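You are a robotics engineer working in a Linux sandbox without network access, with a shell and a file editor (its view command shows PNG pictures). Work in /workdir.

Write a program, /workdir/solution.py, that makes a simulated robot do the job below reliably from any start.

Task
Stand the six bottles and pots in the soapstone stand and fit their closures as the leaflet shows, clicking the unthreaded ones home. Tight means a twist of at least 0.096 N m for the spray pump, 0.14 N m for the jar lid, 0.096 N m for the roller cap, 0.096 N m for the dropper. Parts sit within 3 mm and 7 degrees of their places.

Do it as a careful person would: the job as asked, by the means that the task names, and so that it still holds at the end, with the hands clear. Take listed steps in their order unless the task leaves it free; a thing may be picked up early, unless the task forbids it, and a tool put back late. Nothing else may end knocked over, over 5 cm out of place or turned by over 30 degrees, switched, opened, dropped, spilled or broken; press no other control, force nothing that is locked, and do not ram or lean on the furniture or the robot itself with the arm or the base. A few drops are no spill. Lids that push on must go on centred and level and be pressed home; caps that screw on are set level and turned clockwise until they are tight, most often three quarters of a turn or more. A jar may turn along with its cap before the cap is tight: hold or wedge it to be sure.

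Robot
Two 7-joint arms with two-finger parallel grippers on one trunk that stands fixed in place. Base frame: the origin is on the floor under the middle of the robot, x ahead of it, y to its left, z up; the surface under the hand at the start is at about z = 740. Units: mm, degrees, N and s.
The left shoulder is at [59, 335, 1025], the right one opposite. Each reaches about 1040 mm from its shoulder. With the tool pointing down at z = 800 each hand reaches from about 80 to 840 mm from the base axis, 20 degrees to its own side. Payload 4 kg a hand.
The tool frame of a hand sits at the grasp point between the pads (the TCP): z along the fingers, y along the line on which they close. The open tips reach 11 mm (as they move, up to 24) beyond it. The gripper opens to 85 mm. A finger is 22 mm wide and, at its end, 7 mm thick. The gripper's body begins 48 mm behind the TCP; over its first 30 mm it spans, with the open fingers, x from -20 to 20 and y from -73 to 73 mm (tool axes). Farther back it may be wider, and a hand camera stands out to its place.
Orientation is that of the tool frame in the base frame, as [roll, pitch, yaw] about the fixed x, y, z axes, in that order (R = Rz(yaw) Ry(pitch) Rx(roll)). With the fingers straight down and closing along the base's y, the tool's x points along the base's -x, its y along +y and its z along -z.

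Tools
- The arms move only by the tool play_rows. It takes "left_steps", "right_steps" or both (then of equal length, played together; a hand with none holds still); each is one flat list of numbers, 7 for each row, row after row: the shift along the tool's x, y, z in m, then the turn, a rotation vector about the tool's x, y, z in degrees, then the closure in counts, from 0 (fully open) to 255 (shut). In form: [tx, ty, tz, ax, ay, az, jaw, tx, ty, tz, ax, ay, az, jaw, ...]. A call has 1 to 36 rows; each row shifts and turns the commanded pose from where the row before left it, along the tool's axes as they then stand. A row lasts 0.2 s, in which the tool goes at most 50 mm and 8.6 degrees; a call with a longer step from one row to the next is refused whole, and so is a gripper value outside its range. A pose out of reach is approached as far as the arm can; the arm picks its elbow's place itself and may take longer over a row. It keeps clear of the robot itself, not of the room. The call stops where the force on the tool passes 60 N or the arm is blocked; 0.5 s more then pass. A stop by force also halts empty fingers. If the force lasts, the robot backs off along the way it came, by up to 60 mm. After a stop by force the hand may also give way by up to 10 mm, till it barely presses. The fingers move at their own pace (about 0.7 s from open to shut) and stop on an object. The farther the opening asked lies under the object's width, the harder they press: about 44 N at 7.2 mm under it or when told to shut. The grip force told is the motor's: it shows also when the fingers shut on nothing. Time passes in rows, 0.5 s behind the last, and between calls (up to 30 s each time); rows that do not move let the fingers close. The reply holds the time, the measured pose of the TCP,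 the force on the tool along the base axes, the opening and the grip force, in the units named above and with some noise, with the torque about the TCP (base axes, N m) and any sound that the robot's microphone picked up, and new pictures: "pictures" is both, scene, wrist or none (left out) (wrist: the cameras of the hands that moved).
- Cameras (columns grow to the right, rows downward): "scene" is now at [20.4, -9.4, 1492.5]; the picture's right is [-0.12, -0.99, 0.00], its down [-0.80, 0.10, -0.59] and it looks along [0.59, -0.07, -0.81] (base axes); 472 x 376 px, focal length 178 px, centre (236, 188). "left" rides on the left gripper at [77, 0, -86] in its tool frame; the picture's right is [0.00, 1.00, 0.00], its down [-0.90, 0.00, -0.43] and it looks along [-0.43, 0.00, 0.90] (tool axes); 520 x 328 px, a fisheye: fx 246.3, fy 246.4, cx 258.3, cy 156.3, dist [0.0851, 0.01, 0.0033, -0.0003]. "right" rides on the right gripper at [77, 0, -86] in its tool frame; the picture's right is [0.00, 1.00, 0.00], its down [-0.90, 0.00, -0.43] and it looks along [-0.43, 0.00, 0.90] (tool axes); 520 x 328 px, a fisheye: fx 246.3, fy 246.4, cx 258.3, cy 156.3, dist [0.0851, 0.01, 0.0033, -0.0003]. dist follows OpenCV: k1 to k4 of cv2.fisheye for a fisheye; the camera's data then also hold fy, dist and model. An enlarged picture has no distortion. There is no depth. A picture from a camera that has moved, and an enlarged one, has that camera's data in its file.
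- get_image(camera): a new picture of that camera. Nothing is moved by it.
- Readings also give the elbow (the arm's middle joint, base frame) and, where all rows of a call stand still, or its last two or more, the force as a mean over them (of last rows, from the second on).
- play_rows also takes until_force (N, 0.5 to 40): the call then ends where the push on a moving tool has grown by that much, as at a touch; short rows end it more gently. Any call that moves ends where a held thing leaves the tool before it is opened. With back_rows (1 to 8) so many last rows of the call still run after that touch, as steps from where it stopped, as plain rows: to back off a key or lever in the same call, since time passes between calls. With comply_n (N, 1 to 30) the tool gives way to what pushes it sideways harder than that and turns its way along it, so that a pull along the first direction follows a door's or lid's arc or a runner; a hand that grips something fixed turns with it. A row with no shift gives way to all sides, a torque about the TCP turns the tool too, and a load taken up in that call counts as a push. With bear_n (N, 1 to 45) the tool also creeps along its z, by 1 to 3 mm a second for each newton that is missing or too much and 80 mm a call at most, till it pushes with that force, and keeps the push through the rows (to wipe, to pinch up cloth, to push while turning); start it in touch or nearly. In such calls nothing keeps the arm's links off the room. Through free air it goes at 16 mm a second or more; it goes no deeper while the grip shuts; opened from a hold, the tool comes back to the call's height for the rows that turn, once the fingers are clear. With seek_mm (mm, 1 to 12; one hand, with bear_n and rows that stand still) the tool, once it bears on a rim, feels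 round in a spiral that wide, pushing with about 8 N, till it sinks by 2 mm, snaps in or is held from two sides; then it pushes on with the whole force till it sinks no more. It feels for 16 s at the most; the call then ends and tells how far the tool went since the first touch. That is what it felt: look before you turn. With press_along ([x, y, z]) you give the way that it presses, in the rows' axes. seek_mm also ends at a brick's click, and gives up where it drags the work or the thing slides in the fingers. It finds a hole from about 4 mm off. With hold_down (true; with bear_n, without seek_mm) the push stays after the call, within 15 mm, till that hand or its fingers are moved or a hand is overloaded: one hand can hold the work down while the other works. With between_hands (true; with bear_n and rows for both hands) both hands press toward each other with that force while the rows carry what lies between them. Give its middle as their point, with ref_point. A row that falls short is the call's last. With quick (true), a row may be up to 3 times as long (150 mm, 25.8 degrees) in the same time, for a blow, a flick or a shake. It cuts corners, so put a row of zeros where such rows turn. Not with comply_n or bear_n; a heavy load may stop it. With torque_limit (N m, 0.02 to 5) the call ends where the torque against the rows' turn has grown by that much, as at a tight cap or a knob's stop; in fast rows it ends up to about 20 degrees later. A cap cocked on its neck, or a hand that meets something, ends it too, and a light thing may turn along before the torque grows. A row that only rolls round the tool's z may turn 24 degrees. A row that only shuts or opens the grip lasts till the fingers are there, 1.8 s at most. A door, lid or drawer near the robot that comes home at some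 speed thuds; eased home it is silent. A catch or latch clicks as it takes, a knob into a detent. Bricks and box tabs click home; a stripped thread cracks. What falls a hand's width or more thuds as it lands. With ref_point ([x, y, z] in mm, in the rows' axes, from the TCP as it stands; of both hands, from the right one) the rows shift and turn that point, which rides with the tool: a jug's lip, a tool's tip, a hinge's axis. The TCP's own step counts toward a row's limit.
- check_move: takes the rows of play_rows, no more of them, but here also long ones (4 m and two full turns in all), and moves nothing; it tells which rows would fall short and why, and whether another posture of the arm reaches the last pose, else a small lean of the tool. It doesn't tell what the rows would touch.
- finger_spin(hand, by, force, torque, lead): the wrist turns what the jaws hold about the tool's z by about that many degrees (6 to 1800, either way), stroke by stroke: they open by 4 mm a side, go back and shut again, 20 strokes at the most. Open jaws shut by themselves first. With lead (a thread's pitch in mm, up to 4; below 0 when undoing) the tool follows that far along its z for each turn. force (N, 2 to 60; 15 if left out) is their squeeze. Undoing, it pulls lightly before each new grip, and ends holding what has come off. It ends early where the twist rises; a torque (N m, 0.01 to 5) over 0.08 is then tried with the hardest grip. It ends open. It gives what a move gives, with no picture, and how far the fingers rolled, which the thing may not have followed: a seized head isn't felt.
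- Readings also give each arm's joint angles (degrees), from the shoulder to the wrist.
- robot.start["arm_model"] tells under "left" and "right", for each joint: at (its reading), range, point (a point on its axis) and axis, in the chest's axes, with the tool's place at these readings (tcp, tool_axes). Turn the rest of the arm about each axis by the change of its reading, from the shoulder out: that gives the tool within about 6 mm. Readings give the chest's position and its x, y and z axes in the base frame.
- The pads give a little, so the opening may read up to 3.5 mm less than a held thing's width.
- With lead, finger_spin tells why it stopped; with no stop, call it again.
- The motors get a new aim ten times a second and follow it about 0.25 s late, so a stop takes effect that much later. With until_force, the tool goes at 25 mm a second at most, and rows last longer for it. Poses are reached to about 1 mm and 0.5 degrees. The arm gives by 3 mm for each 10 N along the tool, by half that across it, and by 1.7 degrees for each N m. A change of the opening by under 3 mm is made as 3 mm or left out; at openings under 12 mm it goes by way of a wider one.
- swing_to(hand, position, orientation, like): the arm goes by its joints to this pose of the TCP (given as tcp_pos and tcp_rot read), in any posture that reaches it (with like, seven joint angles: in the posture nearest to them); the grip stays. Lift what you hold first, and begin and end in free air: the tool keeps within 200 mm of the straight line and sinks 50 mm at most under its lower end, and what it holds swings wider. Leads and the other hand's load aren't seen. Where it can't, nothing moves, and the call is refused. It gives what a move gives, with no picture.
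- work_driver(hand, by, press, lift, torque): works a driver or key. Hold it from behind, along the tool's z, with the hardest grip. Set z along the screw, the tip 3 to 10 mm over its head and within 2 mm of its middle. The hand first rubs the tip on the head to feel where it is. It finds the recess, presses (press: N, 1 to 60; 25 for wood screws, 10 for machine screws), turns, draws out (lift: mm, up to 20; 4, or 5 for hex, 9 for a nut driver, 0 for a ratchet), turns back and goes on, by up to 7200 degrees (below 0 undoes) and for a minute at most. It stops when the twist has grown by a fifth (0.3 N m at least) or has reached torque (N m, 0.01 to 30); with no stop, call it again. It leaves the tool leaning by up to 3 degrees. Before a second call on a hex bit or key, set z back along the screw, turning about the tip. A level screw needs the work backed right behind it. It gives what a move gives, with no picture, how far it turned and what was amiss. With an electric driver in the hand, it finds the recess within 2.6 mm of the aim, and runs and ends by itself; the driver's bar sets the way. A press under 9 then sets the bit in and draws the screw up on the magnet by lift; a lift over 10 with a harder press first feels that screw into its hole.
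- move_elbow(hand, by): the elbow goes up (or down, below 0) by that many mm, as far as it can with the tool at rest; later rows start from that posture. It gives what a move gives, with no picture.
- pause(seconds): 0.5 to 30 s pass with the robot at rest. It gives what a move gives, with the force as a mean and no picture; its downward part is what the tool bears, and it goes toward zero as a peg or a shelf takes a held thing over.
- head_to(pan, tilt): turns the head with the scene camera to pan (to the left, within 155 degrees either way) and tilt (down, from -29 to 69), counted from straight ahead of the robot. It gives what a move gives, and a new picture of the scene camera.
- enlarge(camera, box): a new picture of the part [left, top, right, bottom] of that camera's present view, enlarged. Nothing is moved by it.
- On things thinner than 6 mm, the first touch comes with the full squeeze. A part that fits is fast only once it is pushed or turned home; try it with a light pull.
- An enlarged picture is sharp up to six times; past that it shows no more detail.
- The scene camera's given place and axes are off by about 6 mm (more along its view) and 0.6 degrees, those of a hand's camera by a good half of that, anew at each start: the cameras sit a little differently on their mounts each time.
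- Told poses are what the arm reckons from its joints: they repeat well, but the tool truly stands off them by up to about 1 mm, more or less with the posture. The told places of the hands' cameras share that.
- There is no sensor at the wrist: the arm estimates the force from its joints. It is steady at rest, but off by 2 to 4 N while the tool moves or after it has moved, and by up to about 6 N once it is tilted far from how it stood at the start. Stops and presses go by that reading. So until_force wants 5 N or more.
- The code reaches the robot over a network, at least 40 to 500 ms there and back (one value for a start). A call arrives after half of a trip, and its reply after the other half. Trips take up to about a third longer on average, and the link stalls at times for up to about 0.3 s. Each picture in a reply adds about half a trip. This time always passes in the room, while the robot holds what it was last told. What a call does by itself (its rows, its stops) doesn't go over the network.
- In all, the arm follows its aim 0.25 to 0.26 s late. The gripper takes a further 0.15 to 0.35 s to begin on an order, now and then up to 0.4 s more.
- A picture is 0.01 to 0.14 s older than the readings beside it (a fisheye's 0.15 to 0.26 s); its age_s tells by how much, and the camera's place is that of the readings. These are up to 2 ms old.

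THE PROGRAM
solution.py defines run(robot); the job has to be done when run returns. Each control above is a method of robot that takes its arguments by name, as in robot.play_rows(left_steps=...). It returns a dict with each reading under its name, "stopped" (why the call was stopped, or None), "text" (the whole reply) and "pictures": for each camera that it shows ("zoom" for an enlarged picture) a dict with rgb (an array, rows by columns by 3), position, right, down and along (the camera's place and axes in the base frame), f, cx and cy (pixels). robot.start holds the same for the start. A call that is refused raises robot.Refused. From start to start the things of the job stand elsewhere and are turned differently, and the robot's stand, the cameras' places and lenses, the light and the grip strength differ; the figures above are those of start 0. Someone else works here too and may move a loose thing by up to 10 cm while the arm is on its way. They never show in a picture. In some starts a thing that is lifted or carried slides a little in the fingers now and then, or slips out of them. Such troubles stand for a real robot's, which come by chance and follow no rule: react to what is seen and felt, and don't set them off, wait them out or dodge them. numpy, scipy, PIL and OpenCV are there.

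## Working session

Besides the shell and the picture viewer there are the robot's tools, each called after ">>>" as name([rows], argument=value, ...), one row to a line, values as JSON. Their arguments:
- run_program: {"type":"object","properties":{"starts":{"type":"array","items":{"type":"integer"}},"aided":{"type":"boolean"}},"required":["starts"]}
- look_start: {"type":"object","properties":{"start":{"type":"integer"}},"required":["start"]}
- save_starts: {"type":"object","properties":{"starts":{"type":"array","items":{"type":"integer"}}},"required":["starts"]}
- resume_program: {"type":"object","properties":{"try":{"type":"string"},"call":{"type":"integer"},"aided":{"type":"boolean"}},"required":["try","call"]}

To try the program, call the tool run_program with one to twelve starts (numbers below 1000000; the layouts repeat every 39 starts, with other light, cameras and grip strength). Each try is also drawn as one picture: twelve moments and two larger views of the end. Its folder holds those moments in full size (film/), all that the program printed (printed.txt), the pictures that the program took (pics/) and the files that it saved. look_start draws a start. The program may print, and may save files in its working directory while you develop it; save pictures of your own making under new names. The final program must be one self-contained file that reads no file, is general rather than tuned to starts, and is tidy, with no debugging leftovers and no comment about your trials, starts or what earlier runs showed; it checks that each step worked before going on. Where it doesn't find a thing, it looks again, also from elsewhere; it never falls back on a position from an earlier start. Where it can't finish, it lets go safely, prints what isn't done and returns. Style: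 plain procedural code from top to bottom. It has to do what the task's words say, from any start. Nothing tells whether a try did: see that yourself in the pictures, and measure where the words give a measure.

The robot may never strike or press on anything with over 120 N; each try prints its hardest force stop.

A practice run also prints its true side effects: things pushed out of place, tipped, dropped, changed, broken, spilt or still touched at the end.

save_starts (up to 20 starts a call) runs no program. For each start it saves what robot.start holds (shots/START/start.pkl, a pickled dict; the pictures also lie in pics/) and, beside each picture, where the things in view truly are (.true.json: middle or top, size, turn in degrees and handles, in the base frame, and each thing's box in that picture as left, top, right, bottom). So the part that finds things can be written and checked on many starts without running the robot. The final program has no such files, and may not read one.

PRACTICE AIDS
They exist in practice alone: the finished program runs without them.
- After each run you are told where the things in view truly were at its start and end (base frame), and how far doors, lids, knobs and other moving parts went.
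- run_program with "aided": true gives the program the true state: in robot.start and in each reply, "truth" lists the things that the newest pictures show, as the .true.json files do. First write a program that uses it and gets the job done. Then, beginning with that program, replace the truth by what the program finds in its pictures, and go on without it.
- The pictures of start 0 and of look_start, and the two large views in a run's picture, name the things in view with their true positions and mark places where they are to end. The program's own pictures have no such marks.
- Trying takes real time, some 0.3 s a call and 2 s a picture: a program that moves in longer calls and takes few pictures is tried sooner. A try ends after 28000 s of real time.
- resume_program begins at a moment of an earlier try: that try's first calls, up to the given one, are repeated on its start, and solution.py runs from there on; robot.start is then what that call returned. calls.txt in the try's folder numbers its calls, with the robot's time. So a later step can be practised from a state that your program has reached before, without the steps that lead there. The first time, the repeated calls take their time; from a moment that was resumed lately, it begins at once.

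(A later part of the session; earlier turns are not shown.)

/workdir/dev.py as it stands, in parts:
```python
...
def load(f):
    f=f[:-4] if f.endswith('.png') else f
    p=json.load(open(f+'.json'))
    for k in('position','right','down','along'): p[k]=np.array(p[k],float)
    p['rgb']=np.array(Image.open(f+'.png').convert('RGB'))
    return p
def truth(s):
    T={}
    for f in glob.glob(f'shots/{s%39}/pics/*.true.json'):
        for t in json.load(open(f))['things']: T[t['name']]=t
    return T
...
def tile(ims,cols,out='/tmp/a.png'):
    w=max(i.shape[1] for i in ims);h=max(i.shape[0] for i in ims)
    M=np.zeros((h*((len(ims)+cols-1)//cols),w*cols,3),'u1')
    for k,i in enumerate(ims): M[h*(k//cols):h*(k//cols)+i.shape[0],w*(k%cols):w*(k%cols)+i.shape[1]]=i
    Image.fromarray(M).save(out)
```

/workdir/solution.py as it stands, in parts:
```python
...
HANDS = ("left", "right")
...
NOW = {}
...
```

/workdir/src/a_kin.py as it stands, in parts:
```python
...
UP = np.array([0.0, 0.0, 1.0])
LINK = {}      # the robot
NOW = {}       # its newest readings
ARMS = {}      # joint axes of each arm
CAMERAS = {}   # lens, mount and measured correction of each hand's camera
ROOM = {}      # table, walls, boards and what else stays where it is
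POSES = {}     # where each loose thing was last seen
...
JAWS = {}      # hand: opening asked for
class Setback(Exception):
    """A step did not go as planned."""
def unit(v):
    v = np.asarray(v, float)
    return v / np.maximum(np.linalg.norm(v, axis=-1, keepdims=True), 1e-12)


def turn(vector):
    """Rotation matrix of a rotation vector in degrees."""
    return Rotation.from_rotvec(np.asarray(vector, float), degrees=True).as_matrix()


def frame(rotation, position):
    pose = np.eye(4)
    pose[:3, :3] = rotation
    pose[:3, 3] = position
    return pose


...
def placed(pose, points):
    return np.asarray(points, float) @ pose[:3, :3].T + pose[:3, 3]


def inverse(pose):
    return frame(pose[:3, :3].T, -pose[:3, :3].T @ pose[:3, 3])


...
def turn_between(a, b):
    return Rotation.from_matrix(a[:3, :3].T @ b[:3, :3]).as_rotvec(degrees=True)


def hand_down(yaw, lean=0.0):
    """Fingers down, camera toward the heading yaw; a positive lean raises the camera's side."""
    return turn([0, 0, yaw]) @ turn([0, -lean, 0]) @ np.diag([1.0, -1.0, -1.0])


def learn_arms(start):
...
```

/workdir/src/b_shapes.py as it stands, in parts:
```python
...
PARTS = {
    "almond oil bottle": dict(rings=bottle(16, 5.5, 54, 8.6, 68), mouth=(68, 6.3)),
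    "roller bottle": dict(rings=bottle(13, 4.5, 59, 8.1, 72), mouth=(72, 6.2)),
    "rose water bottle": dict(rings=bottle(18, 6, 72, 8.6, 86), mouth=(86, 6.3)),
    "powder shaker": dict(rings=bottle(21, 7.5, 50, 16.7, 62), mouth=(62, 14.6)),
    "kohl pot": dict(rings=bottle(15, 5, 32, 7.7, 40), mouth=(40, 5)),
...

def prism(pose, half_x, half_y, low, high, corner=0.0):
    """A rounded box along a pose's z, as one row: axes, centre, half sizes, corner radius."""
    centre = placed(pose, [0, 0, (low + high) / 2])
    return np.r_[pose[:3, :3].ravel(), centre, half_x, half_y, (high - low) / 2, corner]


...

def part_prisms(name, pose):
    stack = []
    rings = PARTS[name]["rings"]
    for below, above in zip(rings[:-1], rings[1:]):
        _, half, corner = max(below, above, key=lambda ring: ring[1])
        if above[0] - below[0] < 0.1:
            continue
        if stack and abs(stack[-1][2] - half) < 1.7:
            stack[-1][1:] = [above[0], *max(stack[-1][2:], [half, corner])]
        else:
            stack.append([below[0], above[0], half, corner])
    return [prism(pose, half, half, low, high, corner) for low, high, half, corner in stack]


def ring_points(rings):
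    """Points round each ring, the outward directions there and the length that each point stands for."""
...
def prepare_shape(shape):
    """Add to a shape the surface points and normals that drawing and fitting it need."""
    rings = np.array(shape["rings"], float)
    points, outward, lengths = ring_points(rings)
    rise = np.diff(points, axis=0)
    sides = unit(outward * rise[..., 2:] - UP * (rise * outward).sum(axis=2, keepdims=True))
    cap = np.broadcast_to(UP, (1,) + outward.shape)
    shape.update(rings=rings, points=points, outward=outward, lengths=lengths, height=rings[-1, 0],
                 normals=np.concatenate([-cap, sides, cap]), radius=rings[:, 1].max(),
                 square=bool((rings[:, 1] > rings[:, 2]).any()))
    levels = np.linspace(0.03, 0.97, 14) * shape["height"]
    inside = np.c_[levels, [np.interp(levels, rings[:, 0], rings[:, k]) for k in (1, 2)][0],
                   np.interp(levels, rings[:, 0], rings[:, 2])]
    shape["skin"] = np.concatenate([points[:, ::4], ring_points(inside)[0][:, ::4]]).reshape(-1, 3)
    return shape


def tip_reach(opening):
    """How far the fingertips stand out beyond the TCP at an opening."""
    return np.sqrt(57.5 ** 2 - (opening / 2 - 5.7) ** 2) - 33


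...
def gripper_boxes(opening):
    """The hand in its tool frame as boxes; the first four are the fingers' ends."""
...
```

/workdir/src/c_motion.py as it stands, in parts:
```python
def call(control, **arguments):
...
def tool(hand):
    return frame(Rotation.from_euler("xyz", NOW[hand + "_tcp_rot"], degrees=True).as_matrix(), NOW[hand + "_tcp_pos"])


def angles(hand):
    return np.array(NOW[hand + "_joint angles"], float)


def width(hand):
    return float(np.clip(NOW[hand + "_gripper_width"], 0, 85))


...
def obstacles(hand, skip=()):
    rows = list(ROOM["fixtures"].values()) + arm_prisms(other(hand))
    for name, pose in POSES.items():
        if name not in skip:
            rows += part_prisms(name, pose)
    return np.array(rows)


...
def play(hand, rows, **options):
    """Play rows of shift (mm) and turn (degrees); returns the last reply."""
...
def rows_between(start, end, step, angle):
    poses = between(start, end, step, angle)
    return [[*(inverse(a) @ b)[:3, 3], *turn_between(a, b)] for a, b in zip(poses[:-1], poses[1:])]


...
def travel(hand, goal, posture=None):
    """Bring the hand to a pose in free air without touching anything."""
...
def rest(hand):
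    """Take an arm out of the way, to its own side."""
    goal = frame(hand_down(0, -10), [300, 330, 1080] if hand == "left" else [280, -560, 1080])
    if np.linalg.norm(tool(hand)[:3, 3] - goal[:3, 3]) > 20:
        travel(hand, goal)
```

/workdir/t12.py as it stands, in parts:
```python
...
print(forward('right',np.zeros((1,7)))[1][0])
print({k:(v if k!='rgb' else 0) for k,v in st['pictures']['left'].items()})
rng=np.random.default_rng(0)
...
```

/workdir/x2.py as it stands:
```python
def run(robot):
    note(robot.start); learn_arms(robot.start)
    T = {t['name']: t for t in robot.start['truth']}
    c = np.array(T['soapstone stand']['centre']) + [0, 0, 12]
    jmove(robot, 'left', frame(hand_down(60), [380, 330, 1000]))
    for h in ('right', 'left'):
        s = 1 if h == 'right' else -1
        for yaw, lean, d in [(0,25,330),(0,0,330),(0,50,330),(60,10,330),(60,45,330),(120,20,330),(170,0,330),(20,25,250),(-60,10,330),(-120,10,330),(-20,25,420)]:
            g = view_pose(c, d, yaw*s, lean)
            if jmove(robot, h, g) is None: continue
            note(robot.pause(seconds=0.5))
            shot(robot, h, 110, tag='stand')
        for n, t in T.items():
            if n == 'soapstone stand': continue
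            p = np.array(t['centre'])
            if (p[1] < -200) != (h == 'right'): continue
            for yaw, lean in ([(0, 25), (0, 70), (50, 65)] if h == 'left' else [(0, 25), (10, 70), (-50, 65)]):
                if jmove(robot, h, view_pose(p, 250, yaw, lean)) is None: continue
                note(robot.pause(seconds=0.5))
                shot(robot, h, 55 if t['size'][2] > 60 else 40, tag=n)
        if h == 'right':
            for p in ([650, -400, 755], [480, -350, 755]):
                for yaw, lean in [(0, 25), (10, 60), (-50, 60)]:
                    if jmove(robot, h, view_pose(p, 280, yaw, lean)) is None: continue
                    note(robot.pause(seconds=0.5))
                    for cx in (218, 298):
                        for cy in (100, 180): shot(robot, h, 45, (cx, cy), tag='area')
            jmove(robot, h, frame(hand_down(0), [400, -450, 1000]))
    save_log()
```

```bash
cd /workdir && cat > src/d_camera.py <<'E'


def camera_pose(picture):
    left, _, right = np.linalg.svd(np.stack([picture["right"], picture["down"], picture["along"]], axis=1))
    return frame(left @ right, picture["position"])


def learn_cameras(start):
    for hand in HANDS:
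        picture = start["pictures"][hand]
        CAMERAS[hand] = {"mount": inverse(tool(hand)) @ camera_pose(picture), "fix": np.eye(4),
                         "f": np.array([picture["f"], picture["fy"]]), "dist": np.array(picture["dist"], float),
                         "centre": np.array([picture["cx"], picture["cy"]]), "size": picture["rgb"].shape[1::-1]}


def make_view(picture, hand=None):
    view = {"rgb": picture["rgb"], "f": picture["f"], "centre": np.array([picture["cx"], picture["cy"]]),
            "told": camera_pose(picture), "pose": camera_pose(picture), "hand": hand}
    if hand:
        view.update(pose=view["told"] @ CAMERAS[hand]["fix"], tool=tool(hand), opening=width(hand))
    return view


def project(view, points):
    local = (points - view["pose"][:3, 3]) @ view["pose"][:3, :3]
    return view["centre"] + view["f"] * local[..., :2] / np.maximum(local[..., 2:], 1)


def inside(view, pixels, border=2):
    return ((pixels > border) & (pixels < np.array(view["rgb"].shape[1::-1]) - border)).all(axis=-1)


def sample(image, pixels, border=cv2.BORDER_REPLICATE):
    """The image's values at an array of pixel places."""
    flat = (pixels.reshape(-1, 2) - 0.5).astype(np.float32)
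    grid = np.concatenate([flat, np.zeros((1024 - len(flat) % 1024, 2), np.float32)]).reshape(-1, 1024, 2)
    values = cv2.remap(image, grid, None, cv2.INTER_LINEAR, borderMode=border)
    return values.reshape((-1,) + image.shape[2:])[:len(flat)].reshape(pixels.shape[:-1] + image.shape[2:])


def snap(hand, box):
    return make_view(call("enlarge", camera=hand, box=[int(round(x)) for x in box])["pictures"]["zoom"], hand)


def photograph(hand, points):
    """An enlarged picture of the hand's camera that just takes in some points."""
    camera = CAMERAS[hand]
    local = placed(inverse(tool(hand) @ camera["mount"] @ camera["fix"]), points)
    angle = np.arctan2(np.linalg.norm(local[:, :2], axis=1), local[:, 2])
    bent = angle * np.polyval([*camera["dist"][::-1], 1], angle ** 2)
    pixels = camera["centre"] + camera["f"] * unit(local[:, :2]) * bent[:, None]
    half = np.clip(np.ptp(pixels, axis=0).max() / 2, 36, 150)
    middle = np.clip((pixels.min(axis=0) + pixels.max(axis=0)) / 2, half + 1, np.array(camera["size"]) - half - 1)
    return snap(hand, [*(middle - half), *(middle + half)])


def settle():
    call("pause", seconds=0.5)


def ball(centre, radius):
    return centre + radius * np.r_[np.eye(3), -np.eye(3)]


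def viewpoint(hand, target, distance, yaw, lean):
    """The tool pose at which the camera faces a target from some distance."""
    camera = frame(hand_down(yaw, lean), [0, 0, 0]) @ CAMERAS[hand]["mount"]
    return frame(hand_down(yaw, lean), target - distance * camera[:3, 2] - camera[:3, 3])


def colours(view):
    """Brightness and two colour differences, a little smoothed."""
    if "colours" not in view:
        mix = np.array([[0.3, 0.4, 0.3], [0.9, -0.9, 0], [0.45, 0.45, -0.9]], np.float32)
        view["colours"] = cv2.GaussianBlur(view["rgb"].astype(np.float32) @ mix.T, (0, 0), 0.8)
    return view["colours"]


def tint(rgb):
    """Log ratios red to green and blue to green."""
    logs = np.log(np.asarray(rgb, np.float32) + 6)
    return logs[..., [0, 2]] - logs[..., 1:2]
E
cat > src/e_room.py <<'E'


def table_picture(views, height, step):
    """The plane at a height as the views show it, and the place (x, y) of each of its cells."""
    places = np.stack(np.meshgrid(np.arange(100, 1250, step), np.arange(-1100, 1100, step), indexing="ij"), axis=-1)
    picture = np.zeros(places.shape[:2] + (3,), np.uint8)
    for view in views:
        pixels = project(view, np.dstack([places, np.full(places.shape[:2], height)]))
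        picture[inside(view, pixels)] = sample(view["rgb"], pixels[inside(view, pixels)])
    return picture, places


def blobs(mask, least):
    count, labels, stats, _ = cv2.connectedComponentsWithStats(mask.astype(np.uint8))
    order = sorted(range(1, count), key=lambda k: -stats[k, cv2.CC_STAT_AREA])
    return [labels == k for k in order if stats[k, cv2.CC_STAT_AREA] >= least]


def block(low, high):
    middle, half = np.add(low, high) / 2, np.subtract(high, low) / 2
    return prism(frame(np.eye(3), middle), half[0], half[1], -half[2], half[2])


def find_room(views):
    """Find the table's top between the walls, the leaflet and the boards."""
    step, top = 4, ROOM["top"]
    picture, places = table_picture(views, top, step)
    shade = tint(cv2.GaussianBlur(picture, (0, 0), 0.8))
    x, y = places[..., 0], places[..., 1]
    wood_tint = np.median(shade[(np.abs(x - 350) < 70) & (np.abs(y) < 250)], axis=0)
    wood = np.linalg.norm((shade - wood_tint) / [0.17, 0.32], axis=2) < 1
    wood = blobs(ndimage.binary_opening(wood, np.ones((2, 2))), 0)[0]
    front, back = x[wood.sum(axis=1) > 25, 0][[0, -1]]
    right, left = y[0, wood.sum(axis=0) > 25][[0, -1]]
    ROOM.update(low=np.array([front, right]), high=np.array([back, left]))
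    fixtures = ROOM["fixtures"]
    fixtures["table"] = block([front, right - 500, top - 100], [back + 500, left + 500, top])
    fixtures["back wall"] = block([back - 10, -2000, 0], [back + 500, 2000, 2500])
    fixtures["left wall"] = block([-500, left - 10, 0], [2000, left + 500, 2500])
    fixtures["right wall"] = block([front, right - 500, 0], [2000, right, 1200])
    depth = np.where(wood, x, 0).max(axis=0)
    cut = (depth < back - 110) & (y[0] > right + 40) & (y[0] < left - 40)
    if cut.sum() > 25:
        foot = np.percentile(depth[cut], 55)
        span = y[0, blobs((cut & (depth < foot + 40))[None], 0)[0][0]]
        lean = frame(turn([0, LEAFLET["lean"], 0]) , [foot - 3, span.mean(), top])
        fixtures["leaflet"] = prism(lean @ frame(np.eye(3), [60, 0, 0]), 60, np.ptp(span) / 2 + 8, -30, LEAFLET["high"])
    picture = table_picture(views, top + BOARD["high"], step)[0]
    shade = tint(cv2.GaussianBlur(picture, (0, 0), 0.8))
    blue = (shade[..., 1] - shade[..., 0] > 0.1) & (x > front) & (x < back - 30) & (y > right + 30) & (y < left - 30)
    for number, mask in enumerate(blobs(ndimage.binary_opening(blue, np.ones((3, 3))), 20000 / step ** 2)[:2]):
        ends = [axis[mask.sum(axis=k) > 12][[0, -1]] for k, axis in ((1, x[:, 0]), (0, y[0]))]
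        ROOM["boards"][f"board {number}"] = frame(np.eye(3), [*np.mean(ends, axis=1), top + BOARD["high"]])
        ROOM.setdefault("dbg", []).append(np.ptp(ends, axis=1))
    for name, pose in ROOM["boards"].items():
        fixtures[name] = prism(pose, *BOARD["half"], -BOARD["high"], 0)
    return wood


def spot_stand(views):
    """The stand's rough pose, by the pattern of its dark pockets."""
    step, height = 3, ROOM["top"] + STAND["high"]
    picture, places = table_picture(views, height, step)
    grey = picture[..., 1:].mean(axis=2).astype(np.float32)
    grid = np.stack(np.meshgrid(*[np.arange(-48, 49) * step] * 2, indexing="ij"), axis=-1)
    on_table = ((places > ROOM["low"] + 60) & (places < ROOM["high"] - 60)).all(axis=2)[48:-48, 48:-48]
    best = (-1, None)
    for yaw in range(0, 360, 6):
        local = grid @ turn([0, 0, yaw])[:2, :2]
        pattern = np.ones(grid.shape[:2], np.float32)
        for name, place in POCKETS.items():
            pattern[np.abs(local - place).max(axis=2) < PARTS[name]["radius"]] = 0
        mask = (np.abs(local) < STAND["half"]).all(axis=2).astype(np.float32)
        scores = np.nan_to_num(cv2.matchTemplate(grey, pattern, cv2.TM_CCOEFF_NORMED, mask=mask), posinf=0) * on_table
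        row, column = np.unravel_index(scores.argmax(), scores.shape)
        if scores.max() > best[0]:
            best = (scores.max(), frame(turn([0, 0, yaw]), [*places[row + 48, column + 48], height]))
    return best
E
python3 - <<'E'
s=open('/workdir/src/b_shapes.py').read()
s=s.replace('''

def prism(pose,''','''POCKETS = {"almond oil bottle": (82, 38), "roller bottle": (0, 38), "rose water bottle": (-82, 38),
           "powder shaker": (82, -30), "kohl pot": (0, -30), "cream jar": (-82, -30)}
STAND = {"half": (125, 70), "high": 23, "depth": 15}
BOARD = {"half": (150, 140), "high": 10}
LEAFLET = {"high": 310, "lean": 12}


def prism(pose,''',1)
s=s.replace('''def part_prisms(name, pose):
''','''def part_prisms(name, pose):
    if name == "stand":
        return [prism(pose, *STAND["half"], -STAND["high"], 0)]
''')
open('/workdir/src/b_shapes.py','w').write(s)
E
cat > lib.py <<'E'
import glob,pickle,time,sys,json
for _f in sorted(glob.glob('/workdir/src/[a-x]_*.py')): exec(compile(open(_f).read(),_f,'exec'))
from dev import load,truth,tile,ortho
from PIL import Image
np.set_printoptions(precision=2,suppress=True,linewidth=170)
for _s in PARTS.values(): prepare_shape(_s)
def start_of(s):
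    st=pickle.load(open(f'/workdir/shots/{s%39}/start.pkl','rb'));NOW.update(st);learn_arms(st);learn_cameras(st)
    ROOM.clear();ROOM.update(top=740.,fixtures={},boards={});POSES.clear();HELD.clear()
    return st
E
cat > t13.py <<'E'
exec(open('lib.py').read())
ims=[]
for s in range(39):
    st=start_of(s);v=[make_view(st['pictures']['scene'])]
    w=find_room(v);t=time.time();sc,S=spot_stand(v);T=truth(s)['soapstone stand']
    lf=ROOM['fixtures'].get('leaflet');b=sorted([p[:2,3] for p in ROOM['boards'].values()],key=lambda p:-p[1])
    print(s,ROOM['low']-b[0],ROOM['high']-b[0],None if lf is None else (lf[9:11]-b[0],lf[13]),b[0],b[-1]-b[0],*ROOM['dbg'],'%.2f'%sc,(S[:2,3]-T['centre'][:2]),round((np.degrees(np.arctan2(S[1,0],S[0,0]))-T['yaw']+180)%360-180),round(time.time()-t,1))
    ims.append((w*255).astype('u1')[::-2,::-2,None].repeat(3,2))
tile(ims[:20],5)
E
python3 t13.py | sed 's/array//g;s/np.float64//g;s/  */ /g'
```

```text
0 [-438. -896.] [370. 292.] (([ 214.8, -630. ]), (230.0)) [602. 192.] [0. 0.] [244 232] 0.83 [-5. 1.] -3 1.9
1 [-440. -778.] [360. 290.] (([ 248.8, -396. ]), (346.0)) [608. 178.] [ -6. -594.] [268 248] [264 252] 0.87 [-6. -7.] 1 1.9
2 [ -446. -1026.] [370. 294.] (([ 262.8, -342. ]), (264.0)) [610. 194.] [ 4. -604.] [276 260] [268 244] 0.86 [1. 2.] 2 1.9
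3 [ -428. -1010.] [368. 286.] (([ 260.8, -298. ]), (224.0)) [608. 186.] [ 4. -596.] [272 252] [272 252] 0.81 [-1. -2.] -3 1.9
4 [ -436. -1022.] [376. 290.] (([ 260.8, -304. ]), (226.0)) [612. 186.] [ 8. -608.] [264 252] [272 252] 0.85 [ 3. -3.] -1 1.9
5 [ -438. -1006.] [362. 286.] (([ 258.8, -284. ]), (226.0)) [602. 202.] [ -8. -592.] [268 260] [268 260] 0.88 [-8. 12.] 1 1.9
6 [ -436. -1022.] [372. 290.] (([ 256.8, -316. ]), (226.0)) [664. 238.] [ 2. -602.] [264 252] [260 248] 0.86 [ 4. -1.] 3 1.9Traceback (most recent call last):
  File "/workdir/t13.py", line 7, in <module>
    print(s,ROOM['low']-b[0],ROOM['high']-b[0],None if lf is None else (lf[9:11]-b[0],lf[13]),b[0],b[-1]-b[0],*ROOM['dbg'],'%.2f'%sc,(S[:2,3]-T['centre'][:2]),round((np.degrees(np.arctan2(S[1,0],S[0,0]))-T['yaw']+180)%360-180),round(time.time()-t,1))
                        ~^^^
IndexError: list index out of range
```

```bash
cd /workdir && python3 - <<'E'
s=open('src/e_room.py').read()
i=s.index('    picture = table_picture(views, top + BOARD');j=s.index('def spot_stand')
s=s[:i]+'''    bare = (~wood & (shade[..., 0] < wood_tint[0] - 0.1) & (x < back - 60)).astype(np.float32)
    size = 2 * np.array(BOARD["half"]) // step
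    within, around = (ndimage.uniform_filter(bare, size + extra) for extra in (-2, 6))
    fit = (2.2 * within - 1.2 * around) * ((places > ROOM["low"] + 130) & (places < ROOM["high"] - 130)).all(axis=2)
    for number in range(2):
        middle = places[np.unravel_index(fit.argmax(), fit.shape)]
        fit[(np.abs(places - middle) < 2 * np.array(BOARD["half"]) + 60).all(axis=2)] = 0
        ROOM["boards"][number] = frame(np.eye(3), [*middle, top + BOARD["high"]])
        fixtures[number] = prism(ROOM["boards"][number], *BOARD["half"], -BOARD["high"], 0)


'''+s[j:]
open('src/e_room.py','w').write(s)
s=open('src/b_shapes.py').read()
s=s.replace('"half": (150, 140)','"half": (145, 140)')
open('src/b_shapes.py','w').write(s)
E
cat > t13.py <<'E'
exec(open('lib.py').read())
for s in range(39):
    st=start_of(s);v=[make_view(st['pictures']['scene'])]
    w=find_room(v)
    lf=ROOM['fixtures'].get('leaflet');b=sorted([p[:2,3] for p in ROOM['boards'].values()],key=lambda p:-p[1])
    print(s,ROOM['low']-b[0],ROOM['high']-b[0],None if lf is None else ((lf[9:11]-b[0]).round(),lf[13]),b[0],b[-1]-b[0],np.round(NOW['left_tcp_pos']),np.round(NOW['right_tcp_pos']))
E
python3 t13.py | sed 's/array//g;s/np.float64//g;s/  */ /g;s/\. / /g;s/\.\]/]/g'
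```

```text
0 [-444 -896] [364 292] (([ 209., -630]), (230.0)) [608 192] [ 0 -604] [ 477 259 1025] [ 445 -116 1047]
1 [-444 -784] [356 284] (([ 245., -402]), (346.0)) [612 184] [ 12 -604] [ 490 235 1057] [ 443 -124 1087]
2 [ -448 -1036] [368 284] (([ 261., -352]), (264.0)) [612 204] [ 0 -616] [ 502 208 1027] [ 512 -183 995]
3 [ -432 -1012] [364 284] (([ 257., -300]), (224.0)) [612 188] [ 20 -600] [ 473 267 1060] [ 522 -152 1008]
4 [ -436 -1024] [376 288] (([ 261., -306]), (226.0)) [612 188] [ 8 -612] [ 465 282 1084] [ 434 -153 1091]
5 [ -440 -1012] [360 280] (([ 257., -290]), (226.0)) [604 208] [ -8 -604] [487 241 986] [ 507 -198 1017]
6 [ -436 -1020] [372 292] (([ 257., -314]), (226.0)) [664 236] [ 0 -600] [ 470 273 1051] [ 531 -118 1028]
7 [ -436 -1024] [372 280] (([ 269., -296]), (224.0)) [592 200] [ 28 -612] [497 220 994] [ 515 -174 1041]
8 [ -444 -1048] [404 292] (([ 277., -310]), (234.0)) [612 180] [ 16 -612] [ 470 274 1081] [ 524 -144 1015]
9 [ -436 -1024] [372 288] (([ 265., -292]), (248.0)) [648 244] [ 8 -600] [ 474 265 1078] [ 450 -97 1036]
10 [ -440 -1048] [360 260] (([ 253., -354]), (250.0)) [664 264] [ -4 -620] [ 493 228 1063] [ 526 -139 1017]
11 [ -448 -1024] [368 288] (([ 257., -374]), (294.0)) [616 184] [ 0 -612] [ 439 136 1052] [ 500 -214 997]
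12 [ -436 -1024] [368 284] (([ 257., -310]), (230.0)) [612 188] [ 4 -588] [ 498 218 1016] [ 442 -129 1082]
13 [ -448 -1016] [360 292] (([ 257., -288]), (228.0)) [604 184] [ 20 -604] [ 493 228 1062] [ 516 -172 1038]
14 [ -444 -1008] [364 288] (([ 253., -288]), (428.0)) [604 184] [ 20 -600] [ 493 229 1027] [ 417 -194 1073]
15 [ -432 -1008] [364 288] (([ 257., -332]), (252.0)) [616 188] [ -4 -600] [ 430 164 1071] [ 439 -136 1052]
16 [ -436 -1024] [368 288] (([ 257., -326]), (246.0)) [612 196] [ 20 -608] [ 416 196 1073] [ 516 -173 1011]
17 [ -432 -1016] [372 284] (([ 261., -300]), (220.0)) [604 188] [ 4 -600] [ 477 260 1032] [ 444 -121 1083]
18 [ -452 -1024] [360 284] (([ 241., -380]), (360.0)) [672 192] [ -8 -608] [ 506 200 1038] [ 488 -239 1016]
19 [ -440 -1012] [368 296] (([ 149., -368]), (176.0)) [608 192] [ -8 -604] [ 416 196 1076] [ 514 -177 1013]
20 [ -448 -1008] [352 300] (([ 249., -226]), (414.0)) [672 240] [ -8 -600] [536 293 989] [ 443 -122 1076]
21 [ -436 -1036] [372 268] (([ 265., -464]), (360.0)) [672 260] [ 0 -620] [ 475 264 1053] [ 423 -181 1064]
22 [ -440 -1028] [368 292] (([ 261., -304]), (228.0)) [600 180] [ 20 -616] [ 483 248 1074] [ 523 -145 1007]
23 [ -444 -1020] [364 292] (([ 257., -300]), (224.0)) [660 292] [ 20 -604] [ 454 299 1042] [ 376 -21 1034]
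24 [ -436 -1020] [368 284] (([ 257., -302]), (226.0)) [616 288] [ 20 -600] [519 287 996] [ 440 -134 1072]
25 [-440 -996] [356 288] (([ 249., -300]), (224.0)) [604 188] [ 8 -596] [ 496 222 1020] [ 427 -170 1092]
26 [ -432 -1000] [356 284] (([ 249., -316]), (224.0)) [600 192] [ 12 -600] [ 464 283 1028] [ 526 -134 995]
27 [ -436 -1008] [360 288] (([ 253., -398]), (318.0)) [640 192] [ 0 -600] [ 429 165 1086] [ 429 -166 1065]
28 [ -452 -1036] [368 292] (([ 257., -308]), (228.0)) [620 232] [ 20 -612] [ 507 195 1039] [ 510 -188 1030]
29 [ -436 -1020] [360 284] (([ 261., -312]), (224.0)) [600 200] [ 20 -604] [ 493 228 1002] [ 511 -184 1038]
30 [ -448 -1028] [372 296] (([ 261., -370]), (290.0)) [672 244] [ -8 -608] [ 488 239 1025] [ 509 -189 1022]
31 [ -436 -1004] [348 284] (([ 253., -290]), (406.0)) [608 184] [ -4 -604] [ 503 206 1000] [ 493 -228 998]
32 [-440 -492] [368 292] (([ 257., -266]), (190.0)) [712 284] [ 168 -360] [ 469 275 1049] [ 512 -183 1035]
33 [ -440 -1024] [364 292] (([ 253., -162]), (418.0)) [668 228] [ 8 -608] [486 242 988] [ 528 -126 1008]
34 [ -432 -1016] [388 300] (([ 269., -316]), (240.0)) [612 184] [ 16 -596] [ 410 208 1089] [ 512 -184 987]
35 [ -444 -1024] [372 292] (([ 265., -346]), (262.0)) [608 212] [ 24 -616] [ 438 139 1093] [ 514 -177 1016]
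36 [ -432 -1008] [348 284] (([ 249., -340]), (272.0)) [652 284] [ 4 -596] [ 458 292 1070] [ 450 -92 1054]
37 [ -436 -1020] [360 292] (([ 253., -162]), (418.0)) [608 184] [ -32 -604] [ 482 251 1003] [ 434 -151 1089]
38 [ -436 -1004] [356 288] (([ 253., -342]), (278.0)) [664 240] [ -4 -596] [ 416 197 1084] [ 521 -156 1015]
```

```bash
cd /workdir && python3 - <<'E'
s=open('src/e_room.py').read()
s=s.replace('''    fixtures["right wall"] = block([front, right - 500, 0], [2000, right, 1200])
''','')
open('src/e_room.py','w').write(s)
s=open('src/b_shapes.py').read()
i=s.index('    levels = np.linspace(0.03');j=s.index('def tip_reach')
s=s[:i]+'''    below, above = shape["normals"][:-1], shape["normals"][1:]
    shape["folds"] = np.degrees(np.arctan2(above[..., 2], (above * outward).sum(axis=2))
                                - np.arctan2(below[..., 2], (below * outward).sum(axis=2)))
    levels = np.linspace(0.03, 0.97, 14) * shape["height"]
    slices = np.stack([levels] + [np.interp(levels, rings[:, 0], rings[:, k]) for k in (1, 2)], axis=1)
    shape["skin"] = np.concatenate([points[:, ::4], ring_points(slices)[0][:, ::4]]).reshape(-1, 3)
    shape["core"] = np.array([prism(np.eye(4), half - 0.3, half - 0.3, a[0] + 0.2, b[0] - 0.2, corner - 0.3)
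                              for a, b in zip(rings[:-1], rings[1:]) if b[0] - a[0] > 0.5
                              for half, corner in [min(a[1:], b[1:], key=lambda ring: ring[0])]])


'''+s[j:]
s=s.replace('''def part_prisms''','''def blocked(points, directions, prisms, margin=0.0):
    """Which rays from points along directions run into one of the prisms."""
    if len(prisms) == 0:
        return np.zeros(len(points), bool)
    axes, half = prisms[:, :9].reshape(-1, 3, 3), prisms[:, None, 12:15] + margin
    start, way = (points - prisms[:, None, 9:12]) @ axes, directions @ axes + 1e-9
    ends = (-half - start) / way, (half - start) / way
    near, far = np.minimum(*ends).max(axis=2), np.maximum(*ends).min(axis=2)
    radius = (np.linalg.norm(prisms[:, 12:14] - prisms[:, 15:], axis=1) + prisms[:, 15] + margin)[:, None]
    start, way = start[..., :2], way[..., :2]
    speed = (way * way).sum(axis=2) + 1e-12
    middle = -(start * way).sum(axis=2) / speed
    spread = middle ** 2 - ((start * start).sum(axis=2) - radius ** 2) / speed
    chord = np.sqrt(np.maximum(spread, 0))
    near, far = np.maximum(np.maximum(near, middle - chord), 0), np.minimum(np.minimum(far, middle + chord), 1)
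    return ((spread > 0) & (far > near)).any(axis=0)


def part_prisms''')
open('src/b_shapes.py','w').write(s)
E
cat > src/f_edges.py <<'E'


def square_edges(middle, half_x, half_y, count, sign):
    spread = np.linspace(-0.85, 0.85, count)[:, None]
    sides = np.array([[1, 0, 0], [0, 1, 0], [-1, 0, 0], [0, -1, 0]])
    points = [(side + spread * np.cross(UP, side)) * [half_x, half_y, 0] + [*middle, 0] for side in sides]
    return np.concatenate(points), np.repeat(sides * sign, count, axis=0)


def flat_outline(name):
    """The top edges of the stand with its empty pockets, or of a board."""
    if name == "board":
        squares = [square_edges((0, 0), *np.subtract(BOARD["half"], BOARD["rim"]), 30, 1)]
    else:
        squares = [square_edges((0, 0), *STAND["half"], 20, 1)]
        squares += [square_edges(place, *[PARTS[part]["radius"] + 0.5] * 2, 8, -1)
                    for part, place in POCKETS.items() if not seated(part)]
    points, outward = (np.concatenate(column) for column in zip(*squares))
    return {"points": points, "outward": outward, "tangents": np.cross(UP, outward),
            "weights": np.full(len(points), 3.0), "outer": np.ones(len(points), bool)}


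def outline(name, eye):
    """The edges of a thing that show from a place in its own frame."""
    if name not in PARTS:
        return flat_outline(name)
    shape = PARTS[name]
    points, normals, folds = shape["points"], shape["normals"], shape["folds"]
    sight = unit(eye - points)
    below, above = (normals[:-1] * sight).sum(axis=2), (normals[1:] * sight).sum(axis=2)
    rim = ((below > 0) != (above > 0)) & (folds > 0)
    crease = (below > 0) & (above > 0) & (np.abs(folds) > 60)
    around = np.broadcast_to(np.cross(UP, shape["outward"]), points.shape)
    keep = rim | crease
    groups = [(points[keep], (normals[:-1] + normals[1:])[keep], around[keep],
               (shape["lengths"] * np.where(rim, 1, 0.3))[keep], rim[keep])]
    band, column = np.nonzero((above[:-1] > 0) != (np.roll(above[:-1], -1, axis=1) > 0))
    beside = (column + 1) % points.shape[1]
    share = (above[band, column] / (above[band, column] - above[band, beside]))[:, None]
    low, high, out = (rows[at, column] + share * (rows[at, beside] - rows[at, column])
                      for rows, at in ((points, band), (points, band + 1), (normals, band + 1)))
    length = np.linalg.norm(high - low, axis=1)
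    counts = np.ceil(length / 2).astype(int)
    line = np.repeat(np.arange(len(band)), counts)
    along = (np.arange(len(line)) - (np.cumsum(counts) - counts)[line] + 0.5) / counts[line]
    groups.append((low[line] + along[:, None] * (high - low)[line], out[line], unit(high - low)[line],
                   length[line] / counts[line], np.ones(len(line), bool)))
    level, radius = shape.get("mouth", (0, 0))
    if radius and (eye[2] - level) * (1 if level else -1) > 0.25 * np.linalg.norm(eye):
        circle = np.exp(1j * np.linspace(0, 2 * np.pi, 32, endpoint=False))
        out = np.c_[circle.real, circle.imag, np.zeros(32)]
        groups.append((out * radius + UP * level, -out, np.cross(UP, out), np.full(32, radius / 8), np.zeros(32, bool)))
    points, outward, tangents, weights, outer = (np.concatenate(column) for column in zip(*groups))
    sight = eye - points
    across = np.cross(tangents, unit(sight))
    weights = weights * np.linalg.norm(across, axis=1)
    across = unit(across) * np.sign((across * outward).sum(axis=1) + 1e-9)[:, None]
    backed = outer & blocked(points + 0.6 * across, -sight, shape["core"])
    keep = ~blocked(points, sight, shape["core"])
    return {"points": points[keep], "outward": across[keep], "tangents": tangents[keep],
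            "weights": (weights * np.where(backed, 0.4, 1))[keep], "outer": (outer & ~backed)[keep]}


def screens(view, name):
    """What may hide a thing in a view: the fingers and the other things."""
    rows = [row for thing, pose in POSES.items() if thing not in (name, "stand") for row in part_prisms(thing, pose)]
    if view["hand"]:
        rows += [prism(view["tool"] @ box[0], box[1] + 1, box[2] + 1, box[3] - 1, box[4] + 1)
                 for box in gripper_boxes(view["opening"])[:12]]
        if view.get("held") and view["held"][0] != name:
            rows += part_prisms(view["held"][0], view["tool"] @ view["held"][1])
    return np.array(rows).reshape(-1, 16)


def edge_search(view, pixels, normals, reach, polarity):
    """How far along each normal the most likely edge lies, and how strong it is."""
    steps = np.arange(-np.ceil(reach) - 1.5, np.ceil(reach) + 1.6, 0.5)
    sideways = np.array([-2, 0, 2])[:, None, None, None] * (normals[:, None, ::-1] * [1, -1])
    profile = sample(colours(view), pixels[:, None] + steps[:, None] * normals[:, None] + sideways).mean(axis=0)
    slope = profile[:, :-4] - profile[:, 4:]
    strength = np.linalg.norm(slope, axis=2) if polarity is None else np.maximum(slope @ polarity, 0)
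    before, middle, after = strength[:, :-2], strength[:, 1:-1], strength[:, 2:]
    places = steps[3:-3]
    merit = ((middle >= before) & (middle > after)) * middle / (middle + 25) * np.exp(-(places / reach) ** 2)
    at = np.arange(len(pixels)), merit.argmax(axis=1)
    bend = np.minimum(before[at] - 2 * middle[at] + after[at], -1e-6)
    return places[at[1]] + np.clip(0.25 * (before[at] - after[at]) / bend, -0.5, 0.5), middle[at] * (merit[at] > 0)


def match_edges(name, pose, view, reach):
    """Pair the visible edges of a thing with edges in a view, searching reach mm to either side."""
    eye = view["pose"][:3, 3]
    edges = outline(name, placed(inverse(pose), eye))
    points = placed(pose, edges["points"])
    pixels = project(view, points)
    scale = view["f"] / max(np.linalg.norm(points.mean(axis=0) - eye), 1)
    keep = inside(view, pixels, 3)
    keep[keep] = ~blocked(points[keep], eye - points[keep], screens(view, name))
    seen = edges["weights"][keep].sum() / edges["weights"].sum()
    edges = {key: column[keep] for key, column in edges.items()}
    points, pixels = points[keep], pixels[keep]
    normals = unit(project(view, points + edges["tangents"] @ pose[:3, :3].T) - pixels)[:, ::-1] * [1, -1]
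    outward = project(view, points + edges["outward"] @ pose[:3, :3].T) - pixels
    normals *= np.sign((normals * outward).sum(axis=1) + 1e-9)[:, None]
    polarity = {"stand": np.array([1, 0, -0.7]), "board": np.array([0, 0, -1.5])}.get(name)
    offsets, strength = edge_search(view, pixels, normals, max(reach * scale, 2), polarity)
    return dict(edges, world=points, pixels=pixels, normals=normals, offsets=offsets, strength=strength,
                scale=scale, seen=seen)


def fit(name, pose, views, reaches, loose=(30, 30, 30, 40, 40, 40), prior=None):
    """Refine a pose on the edges in some views; loose is how far (mm, degrees) it may lie from the prior."""
    prior = pose if prior is None else prior
    middle = UP * PARTS[name]["height"] / 2 if name in PARTS else np.zeros(3)
    stiffness = 1 / np.square(loose)
    for reach in reaches:
        centre = placed(pose, middle)
        rows, errors, weights, noise = [np.zeros((0, 6))], [[]], [[]], [[]]
        for view in views:
            match = match_edges(name, pose, view, reach)
            local = placed(inverse(view["pose"]), match["world"])
            lean = (match["normals"] * local[:, :2]).sum(axis=1) / local[:, 2]
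            push = np.c_[match["normals"], -lean] @ view["pose"][:3, :3].T
            rows.append(np.c_[push, np.radians(np.cross(match["world"] - centre, push))])
            errors.append(match["offsets"] * local[:, 2] / view["f"])
            blur = np.hypot(0.2, 0.5 / match["scale"])
            weights.append(match["weights"] * np.clip((match["strength"] - 3) / 12, 0, 1) / blur ** 2 / 12)
            noise.append(np.full(len(local), blur))
        rows, errors, weights, noise = (np.concatenate(column) for column in (rows, errors, weights, noise))
        strayed = np.r_[centre - placed(prior, middle), pose[:3, :3] @ turn_between(prior, pose)]
        step = np.zeros(6)
        for share in (0.6, 0.4, 0.25, 0.15):
            trust = weights / (1 + ((errors - rows @ step) / np.maximum(noise, share * reach)) ** 2) ** 2
            step = np.linalg.solve(rows.T * trust @ rows + np.diag(stiffness), rows.T * trust @ errors - stiffness * strayed)
        rotation = turn(step[3:]) @ pose[:3, :3]
        pose = frame(rotation, centre + step[:3] - rotation @ middle)
    return pose


def support(name, pose, views):
    """The share of a thing's visible edges that the views bear out, and how much of it they show."""
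    found = total = seen = 0.0
    for view in views:
        match = match_edges(name, pose, view, 1.2)
        near = np.exp(-(match["offsets"] / np.hypot(0.9, 0.6 * match["scale"])) ** 2)
        found += (match["weights"] * near * np.clip((match["strength"] - 4) / 8, 0, 1)).sum()
        total += match["weights"].sum()
        seen += match["seen"]
    return found / max(total, 1), seen


def seated(name):
    return False
E
cat > src/g_look.py <<'E'


def corners(pose, half):
    return placed(pose, [[x * half[0], y * half[1], 0] for x in (-1, 1) for y in (-1, 1)])


def calibrate(hand):
    """Measure how the hand's camera sits on its mount, from views of the stand from several sides."""
    views, matches = [], []
    side = 1 if hand == "left" else -1
    for yaw, lean in ((150, 0), (95, 10), (45, 45), (0, 0), (-10, 50), (-55, 20), (-100, 5), (-40, 50), (20, 25)):
        if len(views) >= 7:
            break
        try:
            travel(hand, viewpoint(hand, POSES["stand"][:3, 3], 320, yaw * side, lean))
        except Setback:
            continue
        settle()
        view = photograph(hand, corners(POSES["stand"], STAND["half"]))
        guesses = [POSES["stand"] @ frame(turn([0, 0, spin]), [0, 0, 0]) for spin in ((0,) if views else (0, 180))]
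        guesses = [fit("stand", pose, [view], (14, 10, 6, 3), (15, 15, 4, 0.5, 0.5, 8)) for pose in guesses]
        pose = max(guesses, key=lambda guess: support("stand", guess, [view])[0])
        pose = fit("stand", pose, [view], (2, 1.5, 1), (10, 10, 10, 2, 2, 2))
        if support("stand", pose, [view])[0] > 0.6:
            POSES["stand"] = level(pose)
            views.append(view)
            matches.append(match_edges("stand", pose, view, 1))
    if len(views) < 4:
        raise Setback(f"the {hand} camera does not see the stand well")

    def misfit(values):
        fix = frame(turn(values[3:6]), values[:3])
        stand = POSES["stand"] @ frame(turn(UP * values[9]), values[6:9])
        errors = [values[:6] * [0.1, 0.1, 0.1, 2, 2, 6]]
        for view, match in zip(views, matches):
            pixels = project(dict(view, pose=view["told"] @ fix), placed(stand, match["points"]))
            error = ((pixels - match["pixels"]) * match["normals"]).sum(axis=1) - match["offsets"]
            errors.append(error[match["strength"] > 12])
        return np.concatenate(errors)

    values = optimize.least_squares(misfit, np.zeros(10), loss="soft_l1", f_scale=0.3).x
    CAMERAS[hand]["fix"] = frame(turn(values[3:6]), values[:3])
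    POSES["stand"] = POSES["stand"] @ frame(turn(UP * values[9]), values[6:9])
    print(hand, len(views), values.round(2), np.median(np.abs(misfit(values))).round(2), POSES["stand"][:3, 3].round(1))


def level(pose):
    return frame(turn(UP * np.degrees(np.arctan2(pose[1, 0], pose[0, 0]))), pose[:3, 3])


def survey(hand):
    """Overlapping views from above of the hand's half of the table."""
    middle = np.mean([pose[:3, 3] for pose in ROOM["boards"].values()], axis=0)
    side = 1 if hand == "left" else -1
    views = []
    for column, y in enumerate(middle[1] + side * np.array([40, 235, 430])):
        for x in (middle[0] + np.array([-290, -150, -10, 110]))[::-1 if column % 2 else 1]:
            try:
                travel(hand, viewpoint(hand, np.array([x, min(y, ROOM["high"][1] - 150), ROOM["top"]]), 350, 0, 25))
            except Setback:
                continue
            settle()
            views += [snap(hand, [left, 20, left + 170, 190]) for left in (93, 253)]
    return views


def look_round():
    """The head camera's views of the table."""
    whole = make_view(call("get_image", camera="scene")["pictures"]["scene"])
    views = [whole]
    for y in (300, -100, -500):
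        pixels = project(whole, ball(np.array([600, y, ROOM["top"]]), 330)[[0, 1, 3, 4]])
        box = np.clip([pixels.min(axis=0), pixels.max(axis=0)], 0, whole["rgb"].shape[1::-1])
        views.append(make_view(call("enlarge", camera="scene", box=box.astype(int).ravel().tolist())["pictures"]["zoom"]))
    return views


def begin(robot):
    LINK["robot"] = robot
    NOW.update(robot.start)
    learn_arms(robot.start)
    learn_cameras(robot.start)
    for shape in PARTS.values():
        prepare_shape(shape)
    ROOM.update(top=740.0, boards={}, fixtures={"trunk": block([-200, -200, 0], [90, 200, 1600])})
    for hand in HANDS:
        JAWS[hand] = 85
        play(hand, rows_between(tool(hand), frame(tool(hand)[:3, :3], REST[hand]), 45, 8))
    views = look_round()
    find_room(views)
    POSES["stand"] = spot_stand(views)[1]
E
python3 - <<'E'
s=open('/workdir/src/c_motion.py').read()
s=s.replace('[300, 330, 1080] if hand == "left" else [280, -560, 1080])','REST[hand])')
open('/workdir/src/c_motion.py','w').write(s)
s=open('/workdir/src/a_kin.py').read()
s=s.replace('LINK = {} ','REST = {"left": [300, 320, 1080], "right": [280, -540, 1080]}\nLINK = {} ')
open('/workdir/src/a_kin.py','w').write(s)
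s=open('/workdir/src/b_shapes.py').read()
s=s.replace('"high": 10}','"high": 10, "rim": 4}')
open('/workdir/src/b_shapes.py','w').write(s)
E
cat > dbg.py <<'E'


import pickle as _pickle, time as _time, copy as _copy
np.set_printoptions(precision=2, suppress=True, linewidth=170)
DBG = {"n": 0, "views": [], "tag": "", "t0": _time.time()}
_call, _make_view = call, make_view
def call(control, **arguments):
    DBG["n"] += 1
    return _call(control, **arguments)
def make_view(picture, hand=None):
    view = _make_view(picture, hand)
    view["n"] = DBG["n"]
    DBG["views"].append(dict({k: v for k, v in view.items() if k != "rgb"}, tag=DBG["tag"], poses=dict(POSES), time=NOW["time_s"],
                             joints=angles(hand) if hand else None))
    return view
def dump():
    _pickle.dump({"views": DBG["views"], "ROOM": ROOM, "POSES": POSES, "CAMERAS": CAMERAS, "ARMS": ARMS, "NOW": {k: v for k, v in NOW.items() if k != "pictures"}, "extra": DBG.get("extra")}, open("log.pkl", "wb"))
E
cat > x4.py <<'E'
def run(robot):
    try:
        DBG["tag"] = "room"
        begin(robot)
        print(ROOM["low"], ROOM["high"], [p[:2, 3] for p in ROOM["boards"].values()], POSES["stand"][:3, 3], NOW["time_s"])
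        for hand in HANDS:
            DBG["tag"] = "cal"
            calibrate(hand)
            t = NOW["time_s"]
            DBG["tag"] = "survey"
            n = len(survey(hand))
            rest(hand)
            print(n, t, NOW["time_s"], round(_time.time() - DBG["t0"]), round(_time.process_time()))
    finally:
        dump()
E
cat > mk.sh <<'E'
#!/bin/sh
cd /workdir && cat src/[a-x]_*.py dbg.py "$@" > solution.py && python3 -m py_compile solution.py
E
chmod +x mk.sh; ./mk.sh x4.py
```

```text
(no output)
```

>>> run_program(starts=[0,32])

```text
start 0: the program crashed; ended at 9 s after 6 calls; force stops 0; side effects: none; picture: runs/009_start0/film.png
truly, at the start (base frame, mm): soapstone stand middle [531.0, -63.0, 751.0], turned -3.0 degrees; rose water bottle middle [810.0, 201.0, 758.0], turned 101.0 degrees; roller bottle middle [411.0, 208.0, 753.0], turned 146.0 degrees; almond oil bottle middle [736.0, -512.0, 784.0], turned -90.0 degrees; cream jar middle [586.0, 332.0, 766.0], turned -44.0 degrees; kohl pot middle [653.0, -353.0, 770.0], turned -108.0 degrees; powder shaker middle [497.0, -544.0, 781.0], turned 42.0 degrees; inner disc middle [630.0, 140.0, 757.0], turned 76.0 degrees; spray pump middle [658.0, 337.0, 752.0], turned -75.0 degrees; spray nozzle middle [557.0, 127.0, 757.0], turned -4.0 degrees; spray cap middle [567.0, 75.0, 763.0], turned 165.0 degrees; jar lid middle [711.0, -145.0, 752.0], turned 129.0 degrees; roller ball insert middle [474.0, 271.0, 758.0], turned -108.0 degrees; roller cap middle [472.0, 102.0, 762.0], turned 174.0 degrees; dropper middle [607.0, -616.0, 753.0], turned 106.0 degrees; sifter middle [446.0, -478.0, 747.0], turned -147.0 degrees
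truly, at the end (base frame, mm): soapstone stand middle [531.0, -63.0, 751.0], turned -3.0 degrees; rose water bottle middle [810.0, 201.0, 758.0], turned 101.0 degrees; roller bottle middle [411.0, 208.0, 753.0], turned 146.0 degrees; almond oil bottle middle [736.0, -512.0, 784.0], turned -90.0 degrees; cream jar middle [586.0, 332.0, 766.0], turned -44.0 degrees; kohl pot middle [653.0, -353.0, 770.0], turned -108.0 degrees; powder shaker middle [497.0, -544.0, 781.0], turned 42.0 degrees; inner disc middle [630.0, 140.0, 757.0], turned 76.0 degrees; spray pump middle [658.0, 337.0, 752.0], turned -75.0 degrees; spray nozzle middle [557.0, 127.0, 757.0], turned -4.0 degrees; spray cap middle [567.0, 75.0, 763.0], turned 165.0 degrees; jar lid middle [711.0, -145.0, 752.0], turned 129.0 degrees; roller ball insert middle [474.0, 271.0, 758.0], turned -108.0 degrees; roller cap middle [472.0, 102.0, 762.0], turned 174.0 degrees; dropper middle [607.0, -616.0, 753.0], turned 106.0 degrees; sifter middle [446.0, -478.0, 747.0], turned -147.0 degrees
[ 160 -828] [972 484] [array([ 624., -412.]), array([616., 192.])] [526. -65. 763.] 8.5
Traceback (most recent call last):
  File "solution.py", line 988, in run
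    calibrate(hand)
    ~~~~~~~~~^^^^^^
  File "solution.py", line 901, in calibrate
    raise Setback(f"the {hand} camera does not see the stand well")
<run_path>.Setback: the left camera does not see the stand well

start 32: the program ran to its end; ended at 215 s after 151 calls; force stops 0; side effects: none; picture: runs/009_start32/film.png
truly, at the start (base frame, mm): soapstone stand middle [683.0, -12.0, 751.0], turned -90.0 degrees; rose water bottle middle [696.0, 306.0, 793.0], turned -109.0 degrees; roller bottle middle [570.0, 345.0, 786.0], turned -124.0 degrees; almond oil bottle middle [843.0, -437.0, 784.0], turned -3.0 degrees; cream jar middle [687.0, 388.0, 767.0], turned -124.0 degrees; kohl pot middle [682.0, -236.0, 770.0], turned -89.0 degrees; powder shaker middle [624.0, -447.0, 781.0], turned -89.0 degrees; inner disc middle [758.0, 271.0, 757.0], turned 110.0 degrees; spray pump middle [832.0, 219.0, 763.0], turned 18.0 degrees; spray nozzle middle [651.0, 303.0, 757.0], turned 167.0 degrees; spray cap middle [701.0, 177.0, 763.0], turned 100.0 degrees; jar lid middle [797.0, 100.0, 752.0], turned -167.0 degrees; roller ball insert middle [618.0, 194.0, 758.0], turned 115.0 degrees; roller cap middle [613.0, 239.0, 762.0], turned 114.0 degrees; dropper middle [664.0, -388.0, 763.0], turned -47.0 degrees; sifter middle [544.0, -365.0, 747.0], turned -75.0 degrees
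truly, at the end (base frame, mm): soapstone stand middle [683.0, -12.0, 751.0], turned -90.0 degrees; rose water bottle middle [696.0, 306.0, 793.0], turned -109.0 degrees; roller bottle middle [570.0, 345.0, 786.0], turned -124.0 degrees; almond oil bottle middle [843.0, -437.0, 784.0], turned -3.0 degrees; cream jar middle [687.0, 388.0, 767.0], turned -124.0 degrees; kohl pot middle [682.0, -236.0, 770.0], turned -89.0 degrees; powder shaker middle [624.0, -447.0, 781.0], turned -89.0 degrees; inner disc middle [758.0, 271.0, 757.0], turned 110.0 degrees; spray pump middle [832.0, 219.0, 763.0], turned 18.0 degrees; spray nozzle middle [651.0, 303.0, 757.0], turned 167.0 degrees; spray cap middle [701.0, 177.0, 763.0], turned 100.0 degrees; jar lid middle [797.0, 100.0, 752.0], turned -167.0 degrees; roller ball insert middle [618.0, 194.0, 758.0], turned 115.0 degrees; roller cap middle [613.0, 239.0, 762.0], turned 114.0 degrees; dropper middle [664.0, -388.0, 763.0], turned -47.0 degrees; sifter middle [544.0, -365.0, 747.0], turned -75.0 degrees
[ 276 -748] [1088  580] [array([ 720., -320.]), array([716., 288.])] [679. -20. 763.] 6.7
left 6 [-0.37 -0.3  -3.61 -0.05  0.05  0.05 -0.56  0.07  3.65 -0.01] 1.92 [681.9 -13.4 764.2]
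24 69.6 119.6 121 4
right 5 [ 3.5  -3.47 -3.89 -0.06  0.07 -0.03  4.61  1.6   3.63  0.06] 5.28 [682.  -12.3 763.2]
24 164.0 215.4 212 4
```

```bash
cd /workdir && cat >> lib.py <<'E'
def load_run(d,images=True):
    d='/workdir/runs/'+d
    L=pickle.load(open(d+'/log.pkl','rb'))
    for k,g in (('ROOM',ROOM),('POSES',POSES),('CAMERAS',CAMERAS),('ARMS',ARMS),('NOW',NOW)): g.clear();g.update(L[k])
    for v in L['views']:
        v['file']=glob.glob(f"{d}/pics/{v['n']:03d}_*.png")[0]
        if images: v['rgb']=np.array(Image.open(v['file']).convert('RGB'))
    return L
def pix(v):
    if 'rgb' not in v: v['rgb']=np.array(Image.open(v['file']).convert('RGB'))
    return v
E
cat > t14.py <<'E'
exec(open('lib.py').read())
ims=[]
for d in ('009_start0','009_start32'):
    L=load_run(d);print(len(L['views']),ROOM['fixtures']['leaflet'][9:])
    V=[v for v in L['views'] if v['tag']=='room']
    ims+=[v['rgb'] for v in V[:2]]+[table_picture(V,740,4)[0][::-1,::-1]]
tile(ims,3)
E
python3 t14.py
```

```text
Traceback (most recent call last):
  File "/workdir/t14.py", line 4, in <module>
    L=load_run(d);print(len(L['views']),ROOM['fixtures']['leaflet'][9:])
  File "<string>", line 16, in load_run
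IndexError: list index out of range
```

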